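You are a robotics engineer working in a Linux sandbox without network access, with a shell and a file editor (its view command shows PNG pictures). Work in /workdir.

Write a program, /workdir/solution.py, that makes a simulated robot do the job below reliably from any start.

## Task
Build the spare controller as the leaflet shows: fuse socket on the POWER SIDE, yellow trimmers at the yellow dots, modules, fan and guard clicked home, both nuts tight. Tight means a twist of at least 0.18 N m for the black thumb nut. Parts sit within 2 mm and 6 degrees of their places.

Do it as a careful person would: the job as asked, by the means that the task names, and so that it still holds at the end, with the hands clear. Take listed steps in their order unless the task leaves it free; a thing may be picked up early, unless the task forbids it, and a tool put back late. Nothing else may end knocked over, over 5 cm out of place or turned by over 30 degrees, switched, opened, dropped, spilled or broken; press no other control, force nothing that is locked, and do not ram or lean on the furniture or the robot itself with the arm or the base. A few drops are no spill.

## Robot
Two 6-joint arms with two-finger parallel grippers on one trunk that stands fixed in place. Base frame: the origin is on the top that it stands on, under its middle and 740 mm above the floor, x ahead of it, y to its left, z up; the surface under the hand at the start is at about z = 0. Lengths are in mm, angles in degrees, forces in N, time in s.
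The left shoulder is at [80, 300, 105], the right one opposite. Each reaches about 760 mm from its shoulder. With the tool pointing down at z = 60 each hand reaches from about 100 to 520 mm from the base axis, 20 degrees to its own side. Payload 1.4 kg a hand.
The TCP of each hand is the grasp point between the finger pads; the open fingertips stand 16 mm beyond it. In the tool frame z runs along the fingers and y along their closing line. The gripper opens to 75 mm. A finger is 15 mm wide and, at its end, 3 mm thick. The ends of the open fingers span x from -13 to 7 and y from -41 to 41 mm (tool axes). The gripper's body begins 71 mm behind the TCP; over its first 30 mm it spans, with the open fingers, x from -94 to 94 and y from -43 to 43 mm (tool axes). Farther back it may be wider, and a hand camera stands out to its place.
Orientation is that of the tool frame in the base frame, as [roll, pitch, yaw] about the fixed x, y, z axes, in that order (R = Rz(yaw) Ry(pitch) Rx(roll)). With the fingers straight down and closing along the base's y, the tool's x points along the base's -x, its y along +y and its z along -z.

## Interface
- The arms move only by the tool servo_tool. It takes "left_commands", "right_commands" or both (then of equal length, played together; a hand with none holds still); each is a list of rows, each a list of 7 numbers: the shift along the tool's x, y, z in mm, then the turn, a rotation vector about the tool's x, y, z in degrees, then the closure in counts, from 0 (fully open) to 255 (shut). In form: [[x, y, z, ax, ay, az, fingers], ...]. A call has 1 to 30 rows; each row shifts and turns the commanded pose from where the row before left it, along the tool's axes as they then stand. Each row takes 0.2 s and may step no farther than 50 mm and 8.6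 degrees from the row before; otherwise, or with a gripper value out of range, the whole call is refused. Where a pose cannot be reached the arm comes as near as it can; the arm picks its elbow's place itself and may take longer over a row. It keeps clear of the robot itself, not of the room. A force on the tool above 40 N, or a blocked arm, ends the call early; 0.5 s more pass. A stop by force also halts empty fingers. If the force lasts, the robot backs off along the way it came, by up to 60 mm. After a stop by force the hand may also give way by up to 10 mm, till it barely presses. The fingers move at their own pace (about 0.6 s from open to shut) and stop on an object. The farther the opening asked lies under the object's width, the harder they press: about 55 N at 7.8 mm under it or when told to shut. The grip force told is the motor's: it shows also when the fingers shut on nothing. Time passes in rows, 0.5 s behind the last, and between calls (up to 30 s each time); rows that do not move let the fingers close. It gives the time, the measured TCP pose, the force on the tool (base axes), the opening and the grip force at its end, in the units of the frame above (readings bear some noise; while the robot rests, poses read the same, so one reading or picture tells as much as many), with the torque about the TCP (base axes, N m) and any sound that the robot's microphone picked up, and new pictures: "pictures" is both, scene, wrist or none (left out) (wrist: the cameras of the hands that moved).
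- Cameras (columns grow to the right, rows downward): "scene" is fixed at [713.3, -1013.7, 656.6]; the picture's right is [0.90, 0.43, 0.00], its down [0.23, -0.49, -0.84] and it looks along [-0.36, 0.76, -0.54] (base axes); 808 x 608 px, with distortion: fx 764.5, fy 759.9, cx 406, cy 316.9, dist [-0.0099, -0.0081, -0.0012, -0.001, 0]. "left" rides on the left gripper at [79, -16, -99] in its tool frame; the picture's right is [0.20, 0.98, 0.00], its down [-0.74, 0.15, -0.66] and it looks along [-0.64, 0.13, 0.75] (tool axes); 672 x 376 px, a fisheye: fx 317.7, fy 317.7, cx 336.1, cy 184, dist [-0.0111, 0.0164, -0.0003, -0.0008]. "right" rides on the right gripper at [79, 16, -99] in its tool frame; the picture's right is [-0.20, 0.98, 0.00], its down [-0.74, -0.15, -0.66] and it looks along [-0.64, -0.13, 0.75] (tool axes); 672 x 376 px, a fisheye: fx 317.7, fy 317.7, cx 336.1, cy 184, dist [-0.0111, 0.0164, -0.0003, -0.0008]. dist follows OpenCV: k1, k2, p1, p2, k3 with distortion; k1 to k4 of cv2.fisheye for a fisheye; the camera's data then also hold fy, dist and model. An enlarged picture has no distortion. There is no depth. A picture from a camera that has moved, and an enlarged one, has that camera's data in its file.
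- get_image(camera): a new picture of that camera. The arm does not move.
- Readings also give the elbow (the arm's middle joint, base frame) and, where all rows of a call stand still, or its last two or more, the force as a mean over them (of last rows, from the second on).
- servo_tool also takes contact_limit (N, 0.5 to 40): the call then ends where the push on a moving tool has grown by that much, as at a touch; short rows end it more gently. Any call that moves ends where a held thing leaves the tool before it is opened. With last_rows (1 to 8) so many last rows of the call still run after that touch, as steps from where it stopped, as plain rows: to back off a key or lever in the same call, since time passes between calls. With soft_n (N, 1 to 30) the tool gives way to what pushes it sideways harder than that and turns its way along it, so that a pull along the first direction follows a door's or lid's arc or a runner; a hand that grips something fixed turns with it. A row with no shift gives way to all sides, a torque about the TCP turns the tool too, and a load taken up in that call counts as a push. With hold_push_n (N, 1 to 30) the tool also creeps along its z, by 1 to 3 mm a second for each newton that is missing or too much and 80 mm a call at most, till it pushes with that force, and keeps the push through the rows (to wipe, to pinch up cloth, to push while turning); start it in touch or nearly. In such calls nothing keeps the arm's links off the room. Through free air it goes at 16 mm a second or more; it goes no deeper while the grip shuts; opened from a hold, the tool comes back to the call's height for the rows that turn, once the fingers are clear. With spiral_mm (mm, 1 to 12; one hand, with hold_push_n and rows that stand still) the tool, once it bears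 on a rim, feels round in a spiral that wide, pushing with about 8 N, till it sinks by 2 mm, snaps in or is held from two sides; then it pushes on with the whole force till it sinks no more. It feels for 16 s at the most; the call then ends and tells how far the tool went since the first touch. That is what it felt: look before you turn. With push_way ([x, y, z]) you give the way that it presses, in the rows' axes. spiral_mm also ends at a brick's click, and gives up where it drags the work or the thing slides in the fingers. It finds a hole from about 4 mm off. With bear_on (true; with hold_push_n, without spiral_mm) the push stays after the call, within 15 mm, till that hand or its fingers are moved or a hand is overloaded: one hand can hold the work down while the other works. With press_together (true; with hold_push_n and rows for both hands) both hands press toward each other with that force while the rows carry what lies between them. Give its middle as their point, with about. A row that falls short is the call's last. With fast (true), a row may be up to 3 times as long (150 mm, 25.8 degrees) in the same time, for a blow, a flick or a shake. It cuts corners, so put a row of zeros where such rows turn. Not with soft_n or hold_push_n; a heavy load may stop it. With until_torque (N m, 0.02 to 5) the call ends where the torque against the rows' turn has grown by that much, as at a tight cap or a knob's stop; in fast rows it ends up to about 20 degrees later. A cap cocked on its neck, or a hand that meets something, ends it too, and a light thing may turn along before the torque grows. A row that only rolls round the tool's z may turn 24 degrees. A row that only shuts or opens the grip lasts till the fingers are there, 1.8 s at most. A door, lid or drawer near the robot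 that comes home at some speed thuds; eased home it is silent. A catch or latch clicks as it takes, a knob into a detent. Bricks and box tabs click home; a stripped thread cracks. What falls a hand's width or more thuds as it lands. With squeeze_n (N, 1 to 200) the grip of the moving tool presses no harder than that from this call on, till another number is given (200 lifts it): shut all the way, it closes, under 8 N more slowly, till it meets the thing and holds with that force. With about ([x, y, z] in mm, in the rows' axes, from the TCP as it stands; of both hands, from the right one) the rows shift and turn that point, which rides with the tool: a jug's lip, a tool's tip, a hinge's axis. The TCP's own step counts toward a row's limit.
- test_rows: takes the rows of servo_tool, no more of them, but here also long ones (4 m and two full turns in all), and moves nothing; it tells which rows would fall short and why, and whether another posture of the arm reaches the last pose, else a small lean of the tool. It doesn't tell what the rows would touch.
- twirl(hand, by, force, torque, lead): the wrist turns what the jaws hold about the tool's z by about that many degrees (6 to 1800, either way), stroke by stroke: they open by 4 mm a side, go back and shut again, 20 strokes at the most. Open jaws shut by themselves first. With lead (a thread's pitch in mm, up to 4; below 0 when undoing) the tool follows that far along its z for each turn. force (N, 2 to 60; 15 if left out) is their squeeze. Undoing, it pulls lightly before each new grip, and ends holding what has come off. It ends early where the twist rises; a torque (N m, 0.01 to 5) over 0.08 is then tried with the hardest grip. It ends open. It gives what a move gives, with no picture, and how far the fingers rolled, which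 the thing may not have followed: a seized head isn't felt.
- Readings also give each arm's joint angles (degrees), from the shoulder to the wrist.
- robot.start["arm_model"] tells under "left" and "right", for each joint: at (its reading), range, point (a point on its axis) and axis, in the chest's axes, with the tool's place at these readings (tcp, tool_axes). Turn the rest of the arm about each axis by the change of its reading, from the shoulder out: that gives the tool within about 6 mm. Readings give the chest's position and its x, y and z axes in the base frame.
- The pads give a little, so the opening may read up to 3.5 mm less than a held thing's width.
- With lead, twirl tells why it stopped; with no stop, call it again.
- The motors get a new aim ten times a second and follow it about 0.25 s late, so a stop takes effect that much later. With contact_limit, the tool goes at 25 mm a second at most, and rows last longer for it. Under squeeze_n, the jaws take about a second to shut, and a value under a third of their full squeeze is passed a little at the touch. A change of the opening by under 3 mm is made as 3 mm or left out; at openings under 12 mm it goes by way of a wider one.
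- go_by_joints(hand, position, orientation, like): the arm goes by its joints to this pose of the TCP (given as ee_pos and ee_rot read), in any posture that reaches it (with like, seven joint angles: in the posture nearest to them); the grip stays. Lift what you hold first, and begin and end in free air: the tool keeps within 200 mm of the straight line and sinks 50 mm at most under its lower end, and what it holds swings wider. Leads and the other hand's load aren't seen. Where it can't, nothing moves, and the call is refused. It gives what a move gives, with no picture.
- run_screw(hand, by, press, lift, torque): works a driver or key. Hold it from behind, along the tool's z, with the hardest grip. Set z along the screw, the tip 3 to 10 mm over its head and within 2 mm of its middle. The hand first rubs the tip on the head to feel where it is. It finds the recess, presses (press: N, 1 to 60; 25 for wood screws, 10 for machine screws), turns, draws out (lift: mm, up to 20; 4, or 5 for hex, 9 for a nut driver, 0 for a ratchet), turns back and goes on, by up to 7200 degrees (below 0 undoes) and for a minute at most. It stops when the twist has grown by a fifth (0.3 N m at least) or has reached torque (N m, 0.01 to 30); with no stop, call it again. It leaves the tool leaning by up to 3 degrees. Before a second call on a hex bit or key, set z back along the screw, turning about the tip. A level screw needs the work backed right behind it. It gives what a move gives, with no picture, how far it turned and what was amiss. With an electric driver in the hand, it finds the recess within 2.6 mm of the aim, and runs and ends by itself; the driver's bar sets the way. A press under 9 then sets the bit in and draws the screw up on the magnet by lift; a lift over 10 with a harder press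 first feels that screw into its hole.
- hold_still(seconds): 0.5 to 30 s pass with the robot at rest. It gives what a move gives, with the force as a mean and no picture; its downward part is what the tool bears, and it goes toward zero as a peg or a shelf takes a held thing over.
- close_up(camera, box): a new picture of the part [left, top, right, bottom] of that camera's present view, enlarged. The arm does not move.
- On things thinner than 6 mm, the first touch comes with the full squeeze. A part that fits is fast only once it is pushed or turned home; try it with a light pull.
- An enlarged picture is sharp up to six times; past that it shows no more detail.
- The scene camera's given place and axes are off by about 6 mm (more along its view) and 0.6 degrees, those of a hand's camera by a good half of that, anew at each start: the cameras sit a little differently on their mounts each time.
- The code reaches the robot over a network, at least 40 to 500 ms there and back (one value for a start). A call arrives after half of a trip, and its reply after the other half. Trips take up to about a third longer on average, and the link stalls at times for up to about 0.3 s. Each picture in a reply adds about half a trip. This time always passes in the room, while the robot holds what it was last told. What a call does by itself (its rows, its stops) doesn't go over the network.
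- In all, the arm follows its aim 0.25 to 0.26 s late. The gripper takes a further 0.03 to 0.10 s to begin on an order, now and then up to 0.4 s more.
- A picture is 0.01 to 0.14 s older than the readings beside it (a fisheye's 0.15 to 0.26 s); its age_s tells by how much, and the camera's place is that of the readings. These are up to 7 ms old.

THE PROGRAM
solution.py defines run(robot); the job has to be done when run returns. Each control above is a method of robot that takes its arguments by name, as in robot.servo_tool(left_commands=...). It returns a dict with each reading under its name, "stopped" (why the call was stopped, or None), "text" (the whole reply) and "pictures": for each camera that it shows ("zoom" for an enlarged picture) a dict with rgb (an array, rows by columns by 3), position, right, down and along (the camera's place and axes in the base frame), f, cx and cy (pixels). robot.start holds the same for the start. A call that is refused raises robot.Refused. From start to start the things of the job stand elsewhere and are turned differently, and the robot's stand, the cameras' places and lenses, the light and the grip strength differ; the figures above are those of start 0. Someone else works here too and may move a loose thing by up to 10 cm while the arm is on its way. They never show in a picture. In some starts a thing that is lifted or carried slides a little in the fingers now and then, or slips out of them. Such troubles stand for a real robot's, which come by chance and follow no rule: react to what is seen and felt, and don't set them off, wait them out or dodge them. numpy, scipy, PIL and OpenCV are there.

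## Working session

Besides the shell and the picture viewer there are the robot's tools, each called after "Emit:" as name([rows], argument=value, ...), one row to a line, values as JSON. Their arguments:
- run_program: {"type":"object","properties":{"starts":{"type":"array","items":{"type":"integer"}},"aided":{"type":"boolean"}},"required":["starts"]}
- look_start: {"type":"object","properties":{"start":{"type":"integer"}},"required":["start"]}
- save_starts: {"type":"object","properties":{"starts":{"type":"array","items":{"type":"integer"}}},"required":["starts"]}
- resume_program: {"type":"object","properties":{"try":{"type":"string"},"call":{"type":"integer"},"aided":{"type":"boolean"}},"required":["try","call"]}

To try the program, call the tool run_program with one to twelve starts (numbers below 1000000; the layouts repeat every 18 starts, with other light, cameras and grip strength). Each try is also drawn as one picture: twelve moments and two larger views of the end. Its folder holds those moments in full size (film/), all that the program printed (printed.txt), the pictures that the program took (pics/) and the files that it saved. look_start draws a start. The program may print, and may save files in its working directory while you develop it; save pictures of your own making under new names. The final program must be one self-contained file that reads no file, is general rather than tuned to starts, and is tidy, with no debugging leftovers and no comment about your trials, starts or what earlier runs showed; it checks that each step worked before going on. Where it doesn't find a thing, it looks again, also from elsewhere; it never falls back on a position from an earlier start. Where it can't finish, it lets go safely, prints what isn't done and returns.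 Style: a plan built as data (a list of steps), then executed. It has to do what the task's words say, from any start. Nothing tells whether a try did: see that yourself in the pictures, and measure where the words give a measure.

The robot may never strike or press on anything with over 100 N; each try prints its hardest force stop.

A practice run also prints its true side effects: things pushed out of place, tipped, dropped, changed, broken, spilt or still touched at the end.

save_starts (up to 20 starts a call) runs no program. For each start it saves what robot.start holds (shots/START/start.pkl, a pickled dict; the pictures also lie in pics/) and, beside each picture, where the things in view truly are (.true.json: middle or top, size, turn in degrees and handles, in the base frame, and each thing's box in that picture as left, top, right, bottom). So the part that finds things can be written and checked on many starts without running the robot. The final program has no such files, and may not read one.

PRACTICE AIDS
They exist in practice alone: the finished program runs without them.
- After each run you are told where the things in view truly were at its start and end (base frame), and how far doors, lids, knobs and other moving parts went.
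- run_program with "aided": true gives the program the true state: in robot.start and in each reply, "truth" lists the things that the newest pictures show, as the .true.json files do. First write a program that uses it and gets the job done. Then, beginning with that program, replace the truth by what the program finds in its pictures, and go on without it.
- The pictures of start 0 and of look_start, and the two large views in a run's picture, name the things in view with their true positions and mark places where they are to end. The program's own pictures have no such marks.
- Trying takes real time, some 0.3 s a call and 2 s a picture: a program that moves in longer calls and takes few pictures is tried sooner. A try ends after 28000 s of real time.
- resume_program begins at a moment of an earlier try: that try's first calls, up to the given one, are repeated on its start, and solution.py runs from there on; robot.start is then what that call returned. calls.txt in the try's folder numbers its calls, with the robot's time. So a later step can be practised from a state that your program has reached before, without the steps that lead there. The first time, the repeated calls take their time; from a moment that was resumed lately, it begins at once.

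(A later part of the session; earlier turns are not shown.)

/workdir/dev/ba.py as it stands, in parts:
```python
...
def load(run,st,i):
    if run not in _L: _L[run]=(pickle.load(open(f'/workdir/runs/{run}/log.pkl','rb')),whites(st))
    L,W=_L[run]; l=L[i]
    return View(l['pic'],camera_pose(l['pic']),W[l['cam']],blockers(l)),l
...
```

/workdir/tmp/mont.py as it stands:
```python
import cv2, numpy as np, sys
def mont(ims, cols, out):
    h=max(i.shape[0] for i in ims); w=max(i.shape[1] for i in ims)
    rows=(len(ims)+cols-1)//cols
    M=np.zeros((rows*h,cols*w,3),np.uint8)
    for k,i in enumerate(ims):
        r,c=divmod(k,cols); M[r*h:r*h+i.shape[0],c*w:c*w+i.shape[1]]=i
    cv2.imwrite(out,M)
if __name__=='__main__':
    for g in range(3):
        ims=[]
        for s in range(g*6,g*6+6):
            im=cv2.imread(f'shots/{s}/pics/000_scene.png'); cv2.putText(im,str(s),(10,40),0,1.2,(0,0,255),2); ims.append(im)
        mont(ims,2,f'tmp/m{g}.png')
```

View /workdir/runs/063_start185/film.png

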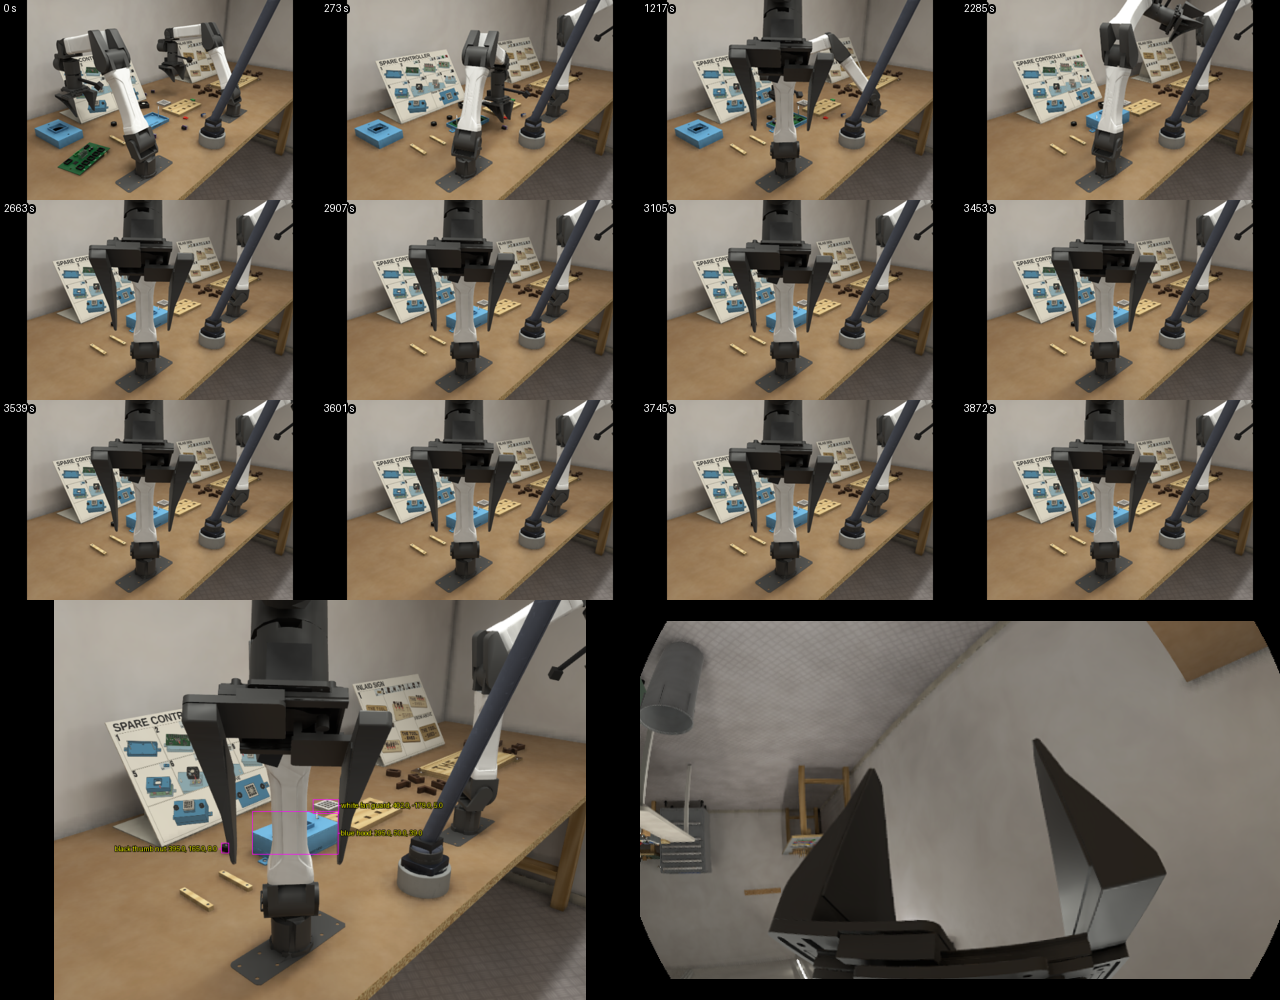

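View /workdir/runs/063_start165/film.png

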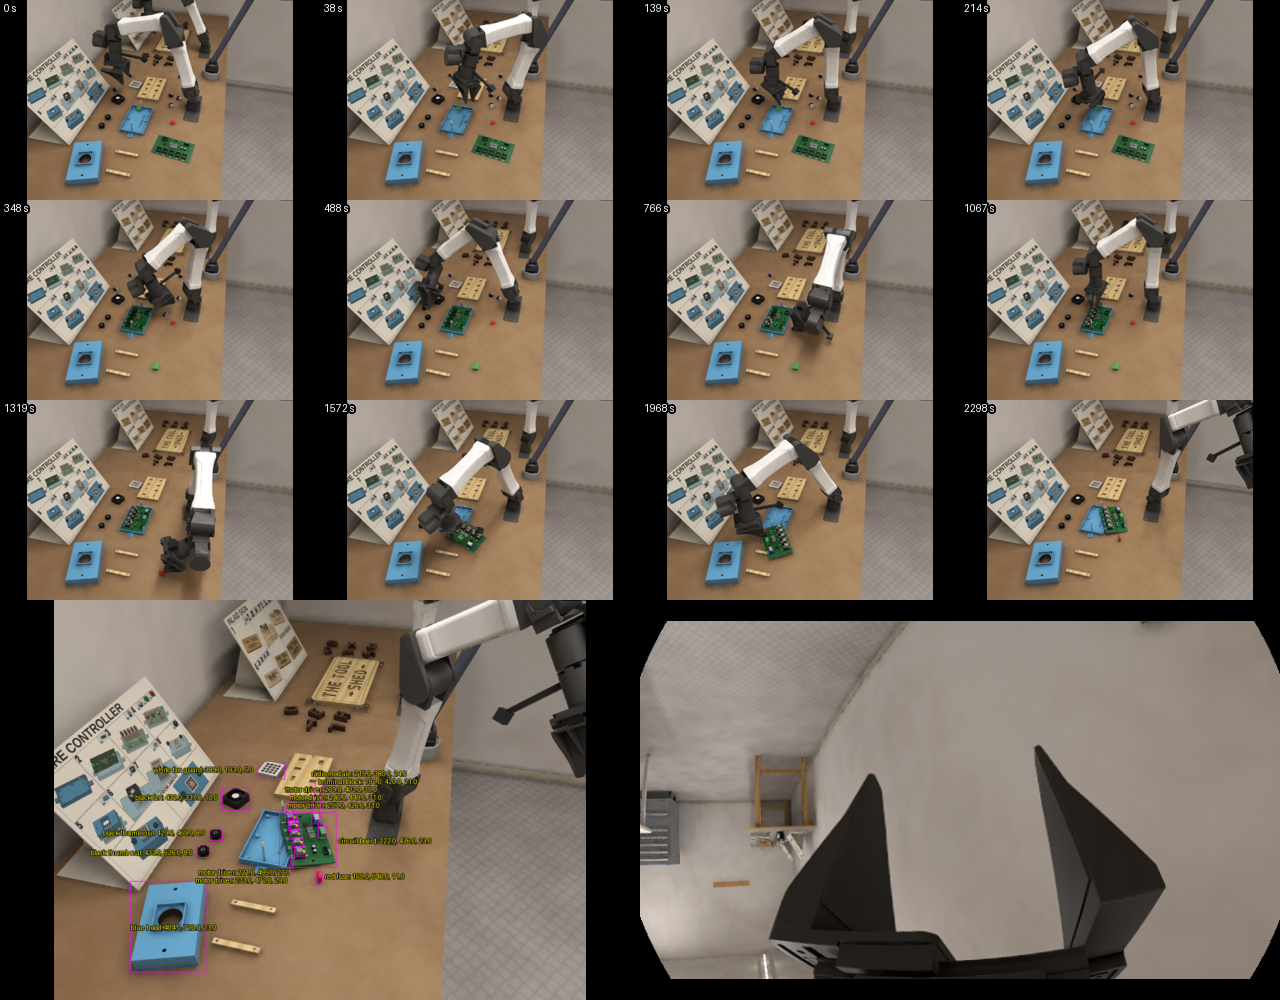

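```bash
cd /workdir && sed -n 100,220p src/j_look.py; cat src/k_handle.py
```

```text
            if not sides and not arm.find_mount():
                continue
            view = self.picture(arm, work.middle, 135 if sides else 190)
            self.bench.veil(view, work, base)
            guesses = [work.pose @ spin(z=yaw) for yaw in ((0,) if sides else range(-8, 9, 2))]
            fit = view.locate(work.kind, guesses, 25 if sides else 70, (20, 6), apart=1)
            fit = view.mend(work.kind.shape, fit, (20, 6))
            DEV("calibrate", view, [(work.kind.shape, fit)], offset(fit.pose, work.pose))
            if fit.merit > 0.5:
                sides.append(lettering(view, fit.pose))
                found = self.calibration.add(arm, fit.pose @ inv(work.pose) @ base.pose, fit.spread)
                change = nearest(base.kind, found, base.pose) @ inv(base.pose)
                self.scene_error = change @ self.scene_error
                for thing in self.bench.things:
                    thing.pose = change @ thing.pose
                DEV("trim", None, [], np.r_[arm.trim, sum(sides)])
            if len(sides) == 4:
                break
        arm.calibrated = len(sides) > 1
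        if not arm.calibrated:
            raise Trouble(f"the {arm.name} hand's camera does not find the {work.kind.name}")
        return sum(sides)

    def face(self, point, distance, slant=0):
        """Brings a hand's camera over a point; gives that arm, or None if neither gets there."""
        for arm in sorted(self.arms, key=lambda arm: (not arm.calibrated, norm(arm.foot - point))):
            joints = self.vantage(arm, point, distance, slant)
            if joints is not None and not arm.calibrated:
                with suppress(Trouble):
                    self.calibrate(arm)
            if joints is not None and arm.calibrated:
                arm.open_to(FULL_OPENING, now=False)
                self.travel(arm, joints)
                return arm
        return None

    def survey(self, point, radius):
        """Looks down on a place with a hand's camera, and finds all loose things there anew."""
        arm, bench = self.face(point, 1.2 * radius + 110), self.bench
        if arm is None:
            return
        view = self.picture(arm, point, radius)
        bench.veil(view, *bench.loose())
        shown = [thing for thing in bench.loose() if view.outline(thing.kind.shape, thing.pose, 100)[-1] > 0.8]
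        bench.things = [thing for thing in bench.things if thing not in shown]
        self.spot_all(view, close=True)
        for thing in shown:
            if bench.lacks(thing.kind.name) and not bench.taken(thing):
                bench.veil(view)
                fit = view.locate(thing.kind, [thing.pose], 12, (6, 6, 4, 4, 4, 6))
                if fit.score > GOOD_FIT:
                    bench.put(thing, fit.pose)
                if (fit.score > GOOD_FIT or not on_map(bench.bare, thing.middle)) and not bench.taken(thing):
                    thing.error = 1.5 if fit.score > GOOD_FIT else max(thing.error, 5.0)
                    bench.things.append(thing)
        DEV("survey", view, [(t.kind.shape, Fit(t.pose)) for t in self.bench.loose()], point)

    def search(self, name):
        """Looks for a loose part: from afar, then with the hands' cameras wherever the bench is not bare."""
        bench, base = self.bench, self.bench.one("base")
        self.spot_all(self.overview(), close=False)
        doubt = cv2.blur(np.float32(~bench.bare & (bench.heights(self.arms[0], clutter=0) < 2)), (151, 151))
        grid = carry(base.pose, [(x, y, 0) for x in range(-480, 481, 160) for y in range(-320, 321, 160)])
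        grid = [point for point in grid if point[0] > 60 and on_map(doubt, point) > 0]
        for point in sorted(grid, key=lambda point: norm(point - base.middle) / 1000 - min(on_map(doubt, point), 0.2)):
            if bench.loose(name):
                break
            self.survey(point, 135)
        if not bench.loose(name):
            raise Trouble(f"the {name} is nowhere to be found")

    def find(self, name, point):
        """The loose part of a kind that is nearest to a point, as a close look shows it."""
        bench = self.bench
        for _ in range(5):
            if not bench.loose(name):
                self.search(name)
            thing = min(bench.loose(name), key=lambda each: norm(each.middle - point))
            point, thing.error = thing.middle, max(thing.error, 5.0)
            self.survey(point, thing.kind.shape.radius + 65)
            found = [each for each in bench.loose(name) if norm(each.middle - point) < 40 and each.error < 2]
            if found:
                return min(found, key=lambda each: norm(each.middle - point))
            bench.things = [each for each in bench.things if each is not thing]
            self.survey(point, 150)
        raise Trouble(f"the {name} is not to be made out")

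    def sight(self, arm, thing, reach, spread):
        """The pose of a thing as this hand's camera sees it from where it is."""
        kind, shape = thing.kind, thing.kind.shape
        view = self.picture(arm, thing.middle, 1.1 * shape.radius + reach)
        self.bench.veil(view, thing)
        view = view.filtered(kind)
        starts = view.locate(kind, [thing.pose], reach, spread), view.refine(shape, thing.pose, spread, reach / 4, 300)
        fit = view.hunt(shape, thing.pose, spread, [start.pose for start in starts])
        if shape.radius > 45 and fit.edges < 0.68:
            mended = view.mend(shape, fit, (8, 2.5))
            DEV("mend " + kind.name, view, [(shape, mended), (shape, fit)], offset(thing.pose, mended.pose))
            fit = mended if mended.merit > fit.merit + 0.08 else fit
        if kind.fallen and fit.edges < 0.74:        # it may lie in another way than was thought
            for other in self.bench.sightings(view, kind, close=True)[:1]:
                DEV("other " + kind.name, view, [(shape, other), (shape, fit)], offset(thing.pose, other.pose))
                fit = other if other.merit > fit.merit + 0.08 else fit
        DEV("sight " + kind.name, view, [(shape, fit)], offset(thing.pose, fit.pose))
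        if not fit.likely:
            raise Trouble(f"the {kind.name} is not where it was")
        return nearest(kind, fit.pose, thing.pose)

    def watch(self, thing, host):
        """The pose of a thing in the frame of its host, as the scene camera sees the two; None if it does not."""
        view = self.with_arms(scene_detail(self.robot, self.scene, host.middle, host.kind.shape.radius + 15))
        view.camera = self.scene_error @ view.camera
        self.bench.veil(view, host)
        first = view.refine(host.kind.shape, host.pose, (3, 0.7), 3)
        under = view.hunt(host.kind.shape, host.pose, (3, 0.7), [first.pose])
        self.bench.veil(view, thing, host)
        guess = under.pose @ inv(host.pose) @ thing.pose
        starts = [guess @ pose((x, y, 0)) for x, y in itertools.product((-6, -3, 0, 3, 6), repeat=2)]
        over = view.hunt(thing.kind.shape, guess, (3, 3, 2, 0.7, 0.7, 1), starts)
        DEV("watch " + thing.kind.name, view, [(thing.kind.shape, over), (host.kind.shape, under)], np.r_[offset(host.pose, under.pose), offset(inv(host.pose) @ thing.pose, inv(under.pose) @ over.pose)])
        return inv(under.pose) @ over.pose if min(under.score, over.score) > 0.7 * GOOD_FIT else None


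# ---------------------------------------------------------------- handling

TOUCH_DEPTH = 13        # so far past a surface the soft arm is sent to press on it with a few newtons


class Handler(Looker):
    """Picks parts up and sets them down."""

    def lift(self, arm, height):
        """Raises the hand; if what it grips does not come along, it lets go of that."""
        path = arm.rise(arm.joints, height)
        start, end = arm.tool_at(np.array(path)[[0, -1]])[:, 2, 3]
        self.go(arm, path[1:], stride=10)
        if arm.held and end - arm.tool[2, 3] > max(0.6 * (end - start), 12):
            name = arm.held.kind.name
            self.let_go(arm)
            raise Trouble(f"the {name} does not come up")

    def reach_for(self, arm, thing, approach, opening):
        """Hovers over a thing; gives the joints that approach it as it is seen from there, or None."""
        if not arm.calibrated:
            self.calibrate(arm)
        arm.open_to(opening, now=False)
        self.travel(arm, arm.above(thing.pose @ approach, HOVER))
        seen = self.sight(arm, thing, 20, (10, 10, 6, 2, 2, 4))
        if thing.kind.shape.radius < 20:    # so small a thing's size tells its distance poorly; its level helps
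            ray = seen[:3, 3] - (arm.tool @ arm.mount)[:3, 3]
            seen = moved(seen, 0.22 * ray / ray[2] * (thing.middle - carry(seen, thing.kind.shape.middle))[2])
        joints = arm.solve(seen @ approach)
        if arm.leeway(joints) < 0 or norm((seen - thing.pose)[:2, 3]) > 14 or thing.kind.apart(seen, thing.pose) > 15:
            self.bench.put(thing, seen)
            return None
        return joints

    def close_on(self, arm, joints, opening, height):
        """Comes down from a height to these joints with the fingers so far open, and shuts them."""
        arm.open_to(opening, now=False)
        path = arm.rise(joints, height)
        self.go(arm, path[:1:-1], stride=12)
        arm.settle(path[2], 0.8)
        self.go(arm, path[1::-1], stride=5)
        DEV("at grip", data=np.r_[offset(arm.tool, arm.tool_at(joints)), tilt_of(arm.tool), arm.tool[2, 0]])
        arm.settle(joints, 1.0, 1)
        arm.open_to(0)

    def pick(self, thing, pick):
        """Takes a thing up; False if it turns out to lie too far from where it was thought to."""
        arm, width = pick.room.arm, pick.grip.width
        joints = self.reach_for(arm, thing, pick.approach, width + 2 * pick.gap + 6)
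        if joints is None:
            return False
        self.close_on(arm, joints, width + 2 * pick.gap, HOVER)
        DEV("shut", data=np.r_[arm.opening, width, offset(arm.tool, arm.tool_at(joints))])
        higher = arm.solve(moved(arm.tool, 2.5 * (arm.tool @ inv(pick.grip.pose))[:3, 2]))
        if arm.opening > width + 2 and arm.leeway(higher) > 0:      # the fingers caught on a wider ledge below
            opening = arm.opening + 6
            arm.open_to(opening)
            self.close_on(arm, higher, opening, 16)
            DEV("shut again", data=np.r_[arm.opening, width, offset(arm.tool, arm.tool_at(joints))])
        if not -4.5 < arm.opening - width < 2:
            raise Trouble(f"the fingers missed the {thing.kind.name}")
        miss = offset(np.eye(4), inv(arm.tool) @ arm.tool_at(joints)) * (1, 0, 1, 0, 1, 0)
        arm.held, arm.hold = thing, pose(miss[:3], miss[3:]) @ inv(pick.grip.pose)
        self.lift(arm, HOVER)
        self.sense_hold(arm)
        return True

    def touch(self, arm, tool):
        """Sets the shut fingers lightly on what lies under them at this pose."""
        arm.open_to(0)
        path = arm.rise(arm.solve(tool), HOVER)
        self.go(arm, path[:1:-1], stride=10)
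        self.go(arm, [path[1], path[0], arm.solve(moved(tool, -TOUCH_DEPTH * UP))], stride=3)

    def drag(self, thing, drag):
        """Draws a thing along the bench with a fingertip."""
        arm = drag.arm
        joints = self.reach_for(arm, thing, drag.approach, 40)
        if joints is not None:
            tool = arm.tool_at(joints)
            self.touch(arm, tool)
            DEV("touched", data=np.r_[offset(tool, arm.tool), arm.read("ft_force"), arm.joints])
            shifts = np.linspace(0, drag.shift, 9)[1:] - TOUCH_DEPTH * UP
            self.go(arm, [arm.solve(moved(tool, shift)) for shift in shifts], stride=6)
            DEV("dragged", data=np.r_[offset(tool, arm.tool), drag.shift, arm.read("ft_force")])
            thing.pose = moved(thing.pose, drag.shift)
            self.lift(arm, HOVER)

    def sense_hold(self, arm):
        """Measures how the part sits between the fingers."""
        thing, shape, tool = arm.held, arm.held.kind.shape, arm.tool
        if arm.opening < 2:
            raise Trouble(f"the {thing.kind.name} has slipped out")
        middle = carry(arm.hold, shape.middle)
        view = self.picture(arm, carry(tool, middle), shape.radius + 8)
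        view.blockers = view.arms
        across = np.cross((0, 1, 0), middle - arm.mount[:3, 3])

        def slipped(slide, pivot):
            return tool @ pose(middle + slide * across / norm(across), (0, pivot, 0)) @ pose(-middle) @ arm.hold

        def hunt(slip, slides, pivots, turn=0):
            starts = [slipped(slide, turn + pivot) for slide, pivot in itertools.product(slides, pivots)]
            return view.hunt(shape, slipped(0, turn), (2 * slip, 0.7, 2 * slip, 1.5, 3.5 * slip, 2.5), starts, tool)

        fit = hunt(1, (-1.5, 1.5, -3, 3), (0,))
        if fit.edges < 0.7:
            fit = hunt(2.5, range(-9, 10, 3), range(-24, 25, 8))
        if fit.edges < 0.7 and thing.kind.lying:
            other = max((hunt(2.5, (-6, 0, 6), (-12, 12), turn) for turn in range(45, 360, 45)),
                        key=lambda each: each.merit)
            fit = other if other.merit > max(fit.merit + 0.08, 0.6) else fit
        DEV("hold " + thing.kind.name, view, [(shape, fit)], np.r_[offset(arm.hold @ pose(shape.middle), inv(arm.tool) @ fit.pose @ pose(shape.middle)), arm.opening])
        if not fit.likely:
            raise Trouble(f"the {thing.kind.name} has slipped")
        arm.hold = inv(tool) @ fit.pose

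    def touch_down(self, arm, tool):
        """Lowers the hand to a pose, and on till it or its load rests on something."""
        for depth in (8, 16, 24):
            target = moved(tool, -depth * UP)
            free = arm.follow([arm.solve(target)], stride=3, contact_limit=6)
            DEV("touch", data=np.r_[depth, offset(tool, arm.tool), arm.read("ft_force")])
            if not free or arm.tool[2, 3] - target[2, 3] > 5:
                break

    def let_go(self, arm):
        thing, width = arm.held, arm.opening
        arm.relax()
        thing.pose, arm.held = arm.tool @ arm.hold, None
        arm.open_to(max(width + 2 * GAP + 1, 13))
        self.lift(arm, HOVER)

    def set_down(self, arm, frame):
        thing = arm.held
        DEV("set down", data=frame[:3, 3])
        self.travel(arm, arm.above(frame @ inv(arm.hold), 22))
        with suppress(Trouble):
            self.sense_hold(arm)
        tool = frame @ inv(arm.hold)
        self.touch_down(arm, tool if arm.leeway(arm.solve(tool)) > 0 else moved(arm.tool, -22 * UP))
        self.let_go(arm)
        self.bench.put(thing, thing.pose)
        thing.error = 4.0
```

```bash
cd /workdir && cat src/l_fit.py src/m_job.py; cat tmp/mm.py
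```

```text
# ---------------------------------------------------------------- fitting

STUD_SHOULDER = 51.6        # from this height down, the studs fill the holes of board and hood
NUT_TORQUE, THREAD_PITCH, WINDING_STEP, NUT_OPENING = 0.42, 0.85, 7.5, 38
NUT_GRIP = pose(5 * UP) @ spin(x=180) @ pose(-FINGER_TIP)


@dataclass
class Step:
    """One part to be fitted."""
    title: str
    part: str
    host: str               # what it goes on
    seat: tuple             # its place in the host's frame
    fasten: str             # how it goes home: it rests, clicks or screws
    mouth: float            # how far above its place it first meets what guides it
    headroom: float         # how far above its place it clears everything
    tilt: float = 6         # how far the hand may lean
    pecks: int = 1          # how often it is tried round its aim before the hand feels for the mouth
    watched: bool = False   # whether it hides its host from the hand's camera


def module(title, part, socket):
    return Step(title, part, "board", (*socket, BOARD_TOP), "click", SOCKET_TOP - BOARD_TOP, 30)


PLAN = [
    Step("board", "board", "base", (0, 0, POST_TOP), "rest", STUD_SHOULDER - POST_TOP, 70, tilt=25),
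    *[module(f"driver {number}", "driver", socket) for number, socket in enumerate(DRIVER_SOCKETS, 1)],
    module("radio", "radio", RADIO_SOCKET),
    module("terminal block", "terminal block", TERMINAL_SOCKET),
    module("fuse", "fuse", FUSE_SOCKET),
    Step("hood", "hood", "base", (0, 0, RIM), "rest", STUD_SHOULDER - RIM - HOOD_TOP + 3, 62, tilt=25, watched=True),
    Step("fan", "fan", "hood", (0, 0, HOOD_TOP), "click", 9.7, 22, tilt=10),
    Step("guard", "guard", "hood", (0, 0, HOOD_TOP + 14.5), "click", 6, 22, tilt=10),
    *[Step(f"nut {number}", "nut", "hood", (x, 0, HOOD_TOP), "screw", STUD_TOP - RIM - HOOD_TOP, 30, tilt=1, pecks=7)
      for number, x in enumerate(both(STUD_X), 1)],
]


class Misfit(Trouble):
    """A part lies on its seat in a way that only taking it off again can mend."""


class Fitter(Handler):
    """Puts a held part on its seat, and fastens it."""

    def seat(self, step):
        return self.bench.one(step.host).pose @ pose(step.seat)

    def goal(self, step):
        return Goal([self.seat(step) @ turn for turn in KINDS[step.part].turns], step.headroom, step.tilt)

    def over(self, arm, seat, height):
        """The joints that hold the part at a height over its seat."""
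        return arm.solve(seat @ pose(height * UP) @ inv(arm.hold))

    def height(self, arm, seat):
        return (inv(seat) @ arm.tool @ arm.hold)[2, 3]

    def lower(self, arm, seat, start, end):
        heights = np.linspace(start, end, 1 + int(np.ceil(abs(start - end) / 4)))
        self.go(arm, [self.over(arm, seat, height) for height in heights], stride=6)

    def look_again(self, arm, step, seat):
        """Measures the hold, and gives the seat as it is seen from where the hand is, or as it was last seen."""
        host = self.bench.one(step.host)
        self.sense_hold(arm)
        if tilt_of(seat @ inv(arm.hold)) > step.tilt + 12:
            raise Trouble(f"the {step.part} has turned in the fingers")
        if not step.watched:
            seen = self.sight(arm, host, 6, (2, 0.7))
        elif (over := self.watch(arm.held, host)) is None:
            return seat
        else:
            seen = upright(arm.tool @ arm.hold @ inv(over))
            seen[2, 3] = host.pose[2, 3]
        seat = nearest(KINDS[step.part], seen @ pose(step.seat), seat)
        DEV("line up", data=offset(np.eye(4), inv(seat) @ arm.tool @ arm.hold))
        return seat

    def entered(self, arm, step, seat):
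        return self.robot.clicked or self.height(arm, seat) < step.mouth - min(3, step.mouth / 2)

    def feel(self, arm, step, seat):
        """Feels round for the mouth for as long as the part sinks; tells whether it is in."""
        before = np.inf
        while not self.entered(arm, step, seat) and self.height(arm, seat) < before - 5:
            before = self.height(arm, seat)
            arm.bear_down(8, spiral_mm=4)
            DEV("spiral", data=np.r_[offset(np.eye(4), inv(seat) @ arm.tool @ arm.hold), arm.read("ft_force")])
        return self.entered(arm, step, seat)

    def enter(self, arm, step, seat):
        """Takes the part into its mouth, and gives its seat."""
        self.travel(arm, self.over(arm, seat, step.headroom))
        for height in (step.mouth + 22, step.mouth + 4):
            if height < step.headroom - 8:
                seat = self.look_again(arm, step, seat)
                self.lower(arm, seat, self.height(arm, seat), height)
        catch = step.mouth
        for radius in (0.9, 1.5, 1.0, 2.0):
            seat = self.look_again(arm, step, seat)
            catch = max(catch, self.height(arm, seat) - 8)
            for peck in range(step.pecks):
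                aim = seat @ pose(carry(spin(z=137.5 * peck), (radius * min(peck, 1), 0, 0)))
                self.lower(arm, aim, catch + 4, catch + 2.5)
                arm.settle(self.over(arm, aim, catch + 2.5), 0.7)
                DEV("before", data=offset(np.eye(4), inv(seat) @ arm.tool @ arm.hold))
                self.lower(arm, aim, catch, step.mouth - 6.5)
                DEV("enter", data=np.r_[offset(np.eye(4), inv(seat) @ arm.tool @ arm.hold), arm.read("ft_force")])
                if self.entered(arm, step, seat):
                    return seat
                catch = max(self.height(arm, seat) + 1, step.mouth)
            if self.feel(arm, step, seat):
                return seat
            self.lower(arm, seat, catch + 7, catch + 4)
        raise Trouble(f"the {step.part} does not go in")

    def offer(self, arm, step, seat):
        """Takes the held part down onto its seat, as far as it goes."""
        self.robot.clicked = False
        seat = self.enter(arm, step, seat)
        if step.fasten == "click":
            for force in (18, 24):
                if not self.robot.clicked:
                    arm.bear_down(force)
                    DEV("pushed", data=np.r_[offset(np.eye(4), inv(seat) @ arm.tool @ arm.hold), force, arm.read("ft_force")])
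        else:
            height = self.height(arm, seat)
            self.lower(arm, seat, height, min(height, 5))
            self.touch_down(arm, seat @ inv(arm.hold))

    def misfit(self, arm, step, thing):
        """How far a part is seen to be from its place, less what an error along the line of sight explains."""
        seen = thing.pose = self.sight(arm, thing, 6, (2, 2, 3, 2, 2, 3))
        seat = nearest(thing.kind, self.sight(arm, self.bench.one(step.host), 6, (2, 0.7)) @ pose(step.seat), seen)
        miss, ray = offset(np.eye(4), inv(seat) @ seen), carry(inv(seat) @ arm.tool, arm.mount[:3, 3])
        ray /= norm(ray)
        return miss - np.r_[ray, 0, 0, 0] * (miss[:2] @ ray[:2]) / (ray[:2] @ ray[:2] + 0.3)

    def check(self, arm, step, thing, rise):
        """Makes sure, if need be from several sides, that a part is over its place and no higher than this."""
        for look in range(3):
            if look or step.watched:
                arm = self.face(thing.middle, 150 + thing.kind.shape.radius, slant=50 if step.watched else 30) or arm
            with suppress(Trouble):
                miss = self.misfit(arm, step, thing)
                DEV("CHECK " + step.title, data=miss)
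                if norm(miss[:2]) < 3 and -3.5 < miss[2] < rise and norm(miss[3:5]) < 6:
                    return
        raise Misfit(f"the {step.part} does not sit in its place")

    def rest(self, arm, step, thing):
        self.check(arm, step, thing, 2.5)

    def press(self, arm, step, thing):
        """Presses on the middle of a part that is over its place, with the shut fingers, until it clicks."""
        host = self.bench.one(step.host)
        top = carry(self.seat(step), (thing.kind.shape.corners[:, 2].max() + 1) * UP)
        tools = fingertip_on(top, any_attitudes(self.random, 2000, 15))
        costs = Room(arm, self.bench.heights(arm, thing)).costs(tools, 0) + 0.02 * tilt_of(tools)
        tool = tools[np.argmin(costs + norm(np.nan_to_num(arm.solve(tools)) - arm.joints, axis=1) / 200)]
        arm.open_to(40, now=False)
        self.travel(arm, arm.above(tool, HOVER))
        tool = self.sight(arm, host, 6, (2, 0.7)) @ inv(host.pose) @ tool
        self.touch(arm, tool)
        for force in (18, 24, 30):
            if not self.robot.clicked:
                arm.bear_down(force)
                DEV("poked", data=np.r_[offset(tool, arm.tool), force, arm.read("ft_force")])
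        if not self.robot.clicked:
            arm.send([np.r_[-3 * UP @ arm.tool[:3, :3], 0, 0, 0]] * 8)
            DEV("rammed", data=np.r_[offset(tool, arm.tool), force, arm.read("ft_force")])
        arm.relax()
        self.lift(arm, HOVER)

    def click(self, arm, step, thing):
        """Presses a part home, unless it has been heard to click already."""
        for _ in range(3):
            if not self.robot.clicked:
                self.check(arm, step, thing, step.mouth + 1)
                self.press(arm, step, thing)
        if not self.robot.clicked:
            raise Misfit(f"the {step.part} does not click home")

    def longest_stroke(self, arm, nut):
        """Grips in a nut's frame that turn it clockwise, from a pair of its flats on, as far as the arm can."""
        grips = turning(2, -np.arange(0, 600, WINDING_STEP)) @ NUT_GRIP
        tools = upright(nut.pose) @ grips
        joints = arm.solve(tools)
        able = np.isfinite(Room(arm, self.bench.heights(arm, nut)).costs(tools, NUT_OPENING)) & (arm.leeway(joints) > 7)
        return max((grips[first:first + np.argmin(np.r_[able[first:first + 31], False])]
                    for first in range(0, 48, round(45 / WINDING_STEP))), key=len)

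    def stroke(self, arm, nut):
        """Takes a new grip on a nut and turns it; tells whether it has come tight."""
        grips = self.longest_stroke(arm, nut)
        arm.open_to(NUT_OPENING)
        self.travel(arm, arm.above(upright(nut.pose) @ grips[0], 18))
        nut.pose = upright(self.sight(arm, nut, 6, (3, 3, 2, 1, 1, 8)))
        tools = nut.pose @ grips
        self.go(arm, arm.rise(arm.solve(tools[0]), 16)[::-1], stride=6)
        arm.settle(arm.solve(tools[0]), 1.0, 1)
        arm.open_to(0)
        if abs(arm.opening - 24.5) > 3:
            raise Trouble("the fingers missed the nut")
        path = [joints for joints in arm.solve(moved(tools[1:], -3 * UP)) if arm.leeway(joints) > 0]
        arm.follow(path, until_torque=0.6 * NUT_TORQUE)
        DEV("stroke", data=np.r_[len(path), arm.read("moment")[2] * 100, arm.read("ft_force"), arm.joints[5], arm.opening, nut.pose[:3, 3]])
        for joints in path:
            if joints[5] > arm.joints[5] + 3 and arm.read("moment")[2] < NUT_TORQUE:
                self.go(arm, [joints])
                DEV("notch", data=np.r_[arm.read("moment")[2] * 100, arm.read("ft_force"), arm.joints[5], arm.opening])
        turned = arm.rolled(tools[0])
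        nut.pose = nut.pose @ pose(-THREAD_PITCH * turned / 360 * UP, (0, 0, -turned))
        return arm.read("moment")[2] >= NUT_TORQUE

    def screw(self, arm, step, nut):
        """Winds a nut down until it is tight on its seat."""
        if not nut.seated:
            self.check(arm, step, nut, step.mouth - 2)
            nut.seated = True
        arm = max(self.arms, key=lambda each: len(self.longest_stroke(each, nut)) + 12 * (each is arm))
        if not arm.calibrated:
            self.calibrate(arm)
        if not any(self.stroke(arm, nut) for _ in range(30)):
            raise Trouble("the nut does not come tight")
        arm.relax()
        arm.open_to(NUT_OPENING)
        self.lift(arm, 25)
        try:
            self.check(arm, step, nut, 3.5)
        except Misfit as misfit:
            raise Trouble("the nut binds above its seat") from misfit


# ---------------------------------------------------------------- the job

ATTEMPTS = 10


class Job(Fitter):
    """Works through the plan, and starts a step afresh when something goes wrong in it."""

    def __init__(self, robot):
        super().__init__(robot)
        self.troubles = 0       # how often the present step has gone wrong
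        self.drags = 0          # how many drags there have been since the last pick
        self.journey = None     # the route and the pick of the part that was taken last
        self.offered = None     # the arm and the part, from when that is let go on its seat until it is fast

    def choose(self, route):
        """The first move of a route. A drag may serve better than a makeshift grip, but not time after time."""
        move = route.pick(whim=0.4 * self.troubles)
        if move is None or move.makeshift:
            drag = route.drag()
            DEV("choose", data=np.r_[move.cost if move else -1, drag.cost if drag else -1, self.drags])
            if move is None or drag and drag.cost + 0.5 * self.drags < move.cost:
                move = drag
        move = move or route.pick(whim=1, anyhow=True) or route.drag(anyhow=True)
        self.drags = self.drags + 1 if isinstance(move, Drag) else 0
        return move

    def take(self, thing, goal, direct):
        """Does the first stage of a thing's way to the goal; gives the arm if that then holds it."""
        for _ in range(3):
            route = Route(self.bench, thing, goal, self.random, direct)
            move = self.choose(route)
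            if move is None:
                raise Trouble(f"the {thing.kind.name} cannot be taken hold of")
            if isinstance(move, Drag):
                DEV("drag " + thing.kind.name + " " + move.arm.name, data=np.r_[move.shift, tilt_of(thing.pose @ move.approach), thing.middle])
                return self.drag(thing, move)
            DEV("route " + thing.kind.name + " " + move.room.arm.name, data=np.r_[LAST[0], move.gap, move.grip.width, tilt_of(thing.pose @ move.approach), thing.middle])
            self.journey = route, move
            if self.pick(thing, move):
                return move.room.arm
        raise Trouble(f"the {thing.kind.name} does not lie where it seems to")

    def put_aside(self, arm):
        route, pick = self.journey
        frame = route.stopover(pick)
        self.set_down(arm, moved(arm.tool, -(arm.tool @ arm.hold)[2, 3] * UP) @ arm.hold if frame is None else frame)

    def fetch(self, step):
        """Gets a part for this step into a hand, held so that it can be fitted; gives arm and seat."""
        goal, point = self.goal(step), self.seat(step)[:3, 3]
        for _ in range(9):
            thing = self.find(step.part, point)
            arm = self.take(thing, goal, direct=True)
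            if arm:
                pick = self.journey[1]
                costs = goal.costs(pick.room, [replace(pick.grip, pose=inv(arm.hold))], give=1.5)[:, 0]
                if costs.min() < np.inf:
                    return arm, goal.poses[costs.argmin()]
                self.put_aside(arm)
            point = thing.middle
        raise Trouble(f"the {step.part} cannot be brought into a fit hold")

    def clear_way(self, step):
        """Takes out whatever else lies in or on the work."""
        base = self.bench.one("base")
        for _ in range(12):
            strays = [each for each in self.bench.loose() if base.spans(each.middle) and each.kind.name != step.part]
            if not strays:
                return
            thing = self.find(strays[0].kind.name, strays[0].middle)
            later = next(each for each in PLAN if each.part == thing.kind.name)
            seat = base.pose @ pose((*later.seat[:2], 30))
            goal = Goal([seat @ turn for turn in thing.kind.turns], later.headroom, later.tilt)
            if base.spans(thing.middle) and (arm := self.take(thing, goal, direct=False)):
                self.put_aside(arm)
        raise Trouble("the work cannot be cleared")

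    def fit(self, step):
        if self.offered is None:
            self.clear_way(step)
            arm, seat = self.fetch(step)
            checkpoint(self, step.title + " held")
            self.offer(arm, step, seat)
            self.offered = arm, arm.held
            self.let_go(arm)
            checkpoint(self, step.title + " offered")
        arm, thing = self.offered
        getattr(self, step.fasten)(arm, step, thing)
        thing.pose, thing.seated, thing.error = nearest(thing.kind, self.seat(step), thing.pose), True, 1.0
        self.offered = None
        checkpoint(self, step.title + " done")

    def recover(self):
        """Empties the hands and takes them clear."""
        for arm in self.arms:
            thing = arm.held
            if arm.tool[2, 3] > 250 and not thing:
                continue
            arm.command = None
            arm.send([np.zeros(6)])
            if thing and arm.opening > 2:
                self.lift(arm, 25)
                self.put_aside(arm)
                continue
            if thing:
                thing.pose, arm.held = arm.tool @ arm.hold, None
                thing.pose, thing.error = moved(thing.pose, -thing.foot * UP), 20.0
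            arm.open_to(max(arm.opening + 2 * GAP, 13))
            self.lift(arm, HOVER)

    def persist(self, title, action, *arguments):
        """Tries an action until it works; False if it never does."""
        for self.troubles in range(ATTEMPTS):
            try:
                if self.troubles:
                    self.recover()
                action(*arguments)
                return True
            except Exception as trouble:
                print(f"{title}: {trouble}")
                DEV("TROUBLE " + title, data=trouble_text(trouble))
                if isinstance(trouble, Misfit):
                    self.offered = None
        return False

    def withdraw(self):
        with suppress(Exception):
            self.recover()
        for arm in self.arms:
            if arm.held:
                self.touch_down(arm, moved(arm.tool, -(arm.tool @ arm.hold)[2, 3] * UP))
                self.let_go(arm)
            self.park(arm)

    def work(self, plan):
        """Does the steps in their order; gives those that are not done."""
        if not self.persist("getting bearings", self.get_bearings):
            return plan
        checkpoint(self, "bearings")
        for number, step in enumerate(plan):
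            if not self.persist(step.title, self.fit, step):
                return plan[number:]
        return []


def run(robot):
    job = Job(robot)
    left = job.work(PLAN)
    with suppress(Exception):
        job.withdraw()
    print("Not done: " + ", ".join(step.title for step in left) if left else "The controller is built.")
import sys,cv2
sys.path.insert(0,'/workdir/tmp')
from mont import mont
out=sys.argv[1]; cols=int(sys.argv[2]); 
sc=1.0; fs=sys.argv[3:]
if fs[0].startswith('x'): sc=float(fs[0][1:]); fs=fs[1:]
ims=[]
for f in fs:
    im=cv2.imread(f)
    if sc!=1: im=cv2.resize(im,None,fx=sc,fy=sc,interpolation=cv2.INTER_AREA if sc<1 else cv2.INTER_CUBIC)
    cv2.putText(im,f.split('/')[-1][:-4],(4,16),0,0.55,(0,0,255),1); ims.append(im)
mont(ims,cols,out)
```

```bash
cd /workdir && cat > tmp/at.py <<'E'
"""lists pics with robot time: at.py run t0 t1"""
import sys,glob,os
run=sys.argv[1]; t0,t1=float(sys.argv[2]),float(sys.argv[3])
pics=sorted(glob.glob(f'/workdir/runs/{run}/pics/*.png'),key=lambda f:int(os.path.basename(f).split('_')[0]))
k=3; out=[]
for l in open(f'/workdir/runs/{run}/calls.txt'):
    p=l.split()
    if not p[0].isdigit(): continue
    if p[3] in('close_up','get_image'):
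        if t0<=float(p[1])<=t1: out.append((p[0],p[1],p[3]))
print(out)
E
head -20 runs/063_start185/calls.txt; ls runs/063_start185/pics | head -30; ls runs/063_start185/pics | sort -n | tail -5; grep -c "close_up\|get_image" runs/063_start185/calls.txt
```

```text
1 1.0 s go_by_joints
2 8.0 s servo_tool
3 9.1 s go_by_joints
4 16.1 s servo_tool
5 16.5 s get_image
6 17.2 s close_up
7 17.9 s close_up
8 18.6 s close_up
9 19.4 s close_up
10 20.1 s close_up
11 20.8 s close_up
12 21.5 s close_up
13 22.2 s close_up
14 22.9 s close_up
15 30.2 s go_by_joints
16 36.6 s servo_tool
17 37.1 s close_up
18 44.5 s servo_tool
19 45.0 s close_up
20 55.9 s servo_tool
000_left.json
000_left.png
000_right.json
000_right.png
000_scene.json
000_scene.png
007_scene.json
007_scene.png
008_zoom.json
008_zoom.png
009_zoom.json
009_zoom.png
010_zoom.json
010_zoom.png
011_zoom.json
011_zoom.png
012_zoom.json
012_zoom.png
013_zoom.json
013_zoom.png
014_zoom.json
014_zoom.png
015_zoom.json
015_zoom.png
017_zoom.json
017_zoom.png
022_zoom.json
022_zoom.png
025_zoom.json
025_zoom.png
1773_zoom.png
1776_zoom.json
1776_zoom.png
1782_zoom.json
1782_zoom.png
725
```

```bash
cd /workdir && cat > tmp/at.py <<'E'
"""lists pics with robot time: at.py run t0 t1"""
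import sys,glob,os,json
run=sys.argv[1]; t0,t1=float(sys.argv[2]),float(sys.argv[3])
pics=sorted(glob.glob(f'/workdir/runs/{run}/pics/*.png'),key=lambda f:int(os.path.basename(f).split('_')[0]))[3:]
calls=[l.split() for l in open(f'/workdir/runs/{run}/calls.txt')]
calls=[p for p in calls if p[0].isdigit() and p[3] in('close_up','get_image')]
for p,f in zip(calls,pics):
    if t0<=float(p[1])<=t1:
        j=json.load(open(f[:-3]+'json'))
        print(os.path.basename(f)[:-4],p[0],p[1],[round(x) for x in j['position']],round(j['f']))
E
python tmp/at.py 063_start185 2200 2700
```

```text
943_zoom 884 2236.9 [167, 185, 207] 637
944_zoom 885 2246.2 [167, 185, 207] 587
950_zoom 891 2264.2 [-112, -358, 237] 683
958_zoom 898 2289.8 [53, -119, 341] 777
961_scene 901 2302.2 [-397, 744, 494] 742
962_zoom 902 2302.9 [-397, 744, 494] 2049
963_zoom 903 2303.6 [-397, 744, 494] 2054
964_zoom 904 2304.3 [-397, 744, 494] 2040
965_zoom 905 2305.1 [-397, 744, 494] 2055
966_zoom 906 2305.8 [-397, 744, 494] 2058
967_zoom 907 2306.5 [-397, 744, 494] 2048
968_zoom 908 2307.2 [-397, 744, 494] 2044
969_zoom 909 2307.9 [-397, 744, 494] 2050
970_zoom 910 2308.6 [-397, 744, 494] 2034
974_zoom 914 2318.5 [-122, -331, 248] 683
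982_zoom 922 2344.3 [-20, -80, 343] 755
985_scene 925 2356.0 [-397, 744, 494] 742
986_zoom 926 2356.7 [-397, 744, 494] 2049
987_zoom 927 2357.4 [-397, 744, 494] 2054
988_zoom 928 2358.2 [-397, 744, 494] 2040
989_zoom 929 2358.8 [-397, 744, 494] 2055
990_zoom 930 2359.5 [-397, 744, 494] 2058
991_zoom 931 2360.2 [-397, 744, 494] 2048
992_zoom 932 2360.9 [-397, 744, 494] 2044
993_zoom 933 2361.7 [-397, 744, 494] 2050
994_zoom 934 2362.4 [-397, 744, 494] 2034
998_zoom 938 2371.9 [-116, -312, 252] 683
1005_zoom 945 2396.5 [72, -46, 337] 869
1008_scene 948 2408.3 [-397, 744, 494] 742
1009_zoom 949 2409.0 [-397, 744, 494] 2049
1010_zoom 950 2409.7 [-397, 744, 494] 2054
1011_zoom 951 2410.4 [-397, 744, 494] 2040
1012_zoom 952 2411.1 [-397, 744, 494] 2055
1013_zoom 953 2411.8 [-397, 744, 494] 2058
1014_zoom 954 2412.5 [-397, 744, 494] 2048
1015_zoom 955 2413.2 [-397, 744, 494] 2044
1016_zoom 956 2413.9 [-397, 744, 494] 2050
1017_zoom 957 2414.7 [-397, 744, 494] 2034
1021_zoom 961 2424.3 [-78, -313, 239] 677
1023_scene 963 2430.6 [-397, 744, 494] 742
1024_zoom 964 2431.4 [-397, 744, 494] 2049
1025_zoom 965 2432.1 [-397, 744, 494] 2054
1026_zoom 966 2432.8 [-397, 744, 494] 2040
1027_zoom 967 2433.6 [-397, 744, 494] 2055
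1028_zoom 968 2434.3 [-397, 744, 494] 2058
1029_zoom 969 2435.0 [-397, 744, 494] 2048
1030_zoom 970 2435.8 [-397, 744, 494] 2044
1031_zoom 971 2436.4 [-397, 744, 494] 2050
1032_zoom 972 2437.1 [-397, 744, 494] 2034
1035_zoom 975 2445.3 [-86, -313, 246] 683
1041_scene 981 2457.0 [-397, 744, 494] 742
1042_zoom 982 2457.7 [-397, 744, 494] 2049
1043_zoom 983 2458.4 [-397, 744, 494] 2054
1044_zoom 984 2459.2 [-397, 744, 494] 2040
1045_zoom 985 2459.9 [-397, 744, 494] 2055
1046_zoom 986 2460.6 [-397, 744, 494] 2058
1047_zoom 987 2461.3 [-397, 744, 494] 2048
1048_zoom 988 2462.0 [-397, 744, 494] 2044
1049_zoom 989 2462.7 [-397, 744, 494] 2050
1050_zoom 990 2463.4 [-397, 744, 494] 2034
1053_zoom 993 2471.4 [-70, -312, 238] 683
1060_zoom 1000 2495.8 [57, -97, 330] 785
1063_scene 1003 2508.1 [-397, 744, 494] 742
1064_zoom 1004 2508.8 [-397, 744, 494] 2049
1065_zoom 1005 2509.5 [-397, 744, 494] 2054
1066_zoom 1006 2510.3 [-397, 744, 494] 2040
1067_zoom 1007 2511.0 [-397, 744, 494] 2055
1068_zoom 1008 2511.7 [-397, 744, 494] 2058
1069_zoom 1009 2512.5 [-397, 744, 494] 2048
1070_zoom 1010 2513.2 [-397, 744, 494] 2044
1071_zoom 1011 2514.0 [-397, 744, 494] 2050
1072_zoom 1012 2514.7 [-397, 744, 494] 2034
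1076_zoom 1016 2524.9 [-120, -345, 250] 702
1083_zoom 1023 2548.9 [10, -78, 384] 858
1086_scene 1026 2560.6 [-397, 744, 494] 742
1087_zoom 1027 2561.3 [-397, 744, 494] 2049
1088_zoom 1028 2562.0 [-397, 744, 494] 2054
1089_zoom 1029 2562.7 [-397, 744, 494] 2040
1090_zoom 1030 2563.4 [-397, 744, 494] 2055
1091_zoom 1031 2564.1 [-397, 744, 494] 2058
1092_zoom 1032 2564.8 [-397, 744, 494] 2048
1093_zoom 1033 2565.5 [-397, 744, 494] 2044
1094_zoom 1034 2566.2 [-397, 744, 494] 2050
1095_zoom 1035 2566.9 [-397, 744, 494] 2034
1099_zoom 1039 2576.2 [-60, -354, 218] 677
1105_zoom 1045 2599.2 [60, -86, 387] 898
1108_scene 1048 2610.9 [-397, 744, 494] 742
1109_zoom 1049 2611.7 [-397, 744, 494] 2049
1110_zoom 1050 2612.3 [-397, 744, 494] 2054
1111_zoom 1051 2613.0 [-397, 744, 494] 2040
1112_zoom 1052 2613.7 [-397, 744, 494] 2055
1113_zoom 1053 2614.4 [-397, 744, 494] 2058
1114_zoom 1054 2615.2 [-397, 744, 494] 2048
1115_zoom 1055 2615.8 [-397, 744, 494] 2044
1116_zoom 1056 2616.5 [-397, 744, 494] 2050
1117_zoom 1057 2617.3 [-397, 744, 494] 2034
1121_zoom 1061 2627.7 [-159, -390, 223] 677
1123_scene 1063 2636.2 [-397, 744, 494] 742
1124_zoom 1064 2636.9 [-397, 744, 494] 2049
1125_zoom 1065 2637.7 [-397, 744, 494] 2054
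1126_zoom 1066 2638.4 [-397, 744, 494] 2040
1127_zoom 1067 2639.1 [-397, 744, 494] 2055
1128_zoom 1068 2639.8 [-397, 744, 494] 2058
1129_zoom 1069 2640.5 [-397, 744, 494] 2048
1130_zoom 1070 2641.4 [-397, 744, 494] 2044
1131_zoom 1071 2642.1 [-397, 744, 494] 2050
1132_zoom 1072 2642.9 [-397, 744, 494] 2034
1135_zoom 1075 2651.5 [-89, -323, 244] 689
1141_scene 1081 2663.3 [-397, 744, 494] 742
1142_zoom 1082 2664.0 [-397, 744, 494] 2049
1143_zoom 1083 2664.7 [-397, 744, 494] 2054
1144_zoom 1084 2665.4 [-397, 744, 494] 2040
1145_zoom 1085 2666.1 [-397, 744, 494] 2055
1146_zoom 1086 2666.9 [-397, 744, 494] 2058
1147_zoom 1087 2667.6 [-397, 744, 494] 2048
1148_zoom 1088 2668.3 [-397, 744, 494] 2044
1149_zoom 1089 2669.0 [-397, 744, 494] 2050
1150_zoom 1090 2669.7 [-397, 744, 494] 2034
1153_zoom 1093 2678.1 [-50, -318, 229] 689
```

```bash
cd /workdir/runs/063_start185/pics && python ../../../tmp/mm.py /workdir/tmp/a.png 3 x0.65 950_zoom.png 958_zoom.png 961_scene.png 974_zoom.png 982_zoom.png 1021_zoom.png
```

```text
(no output)
```

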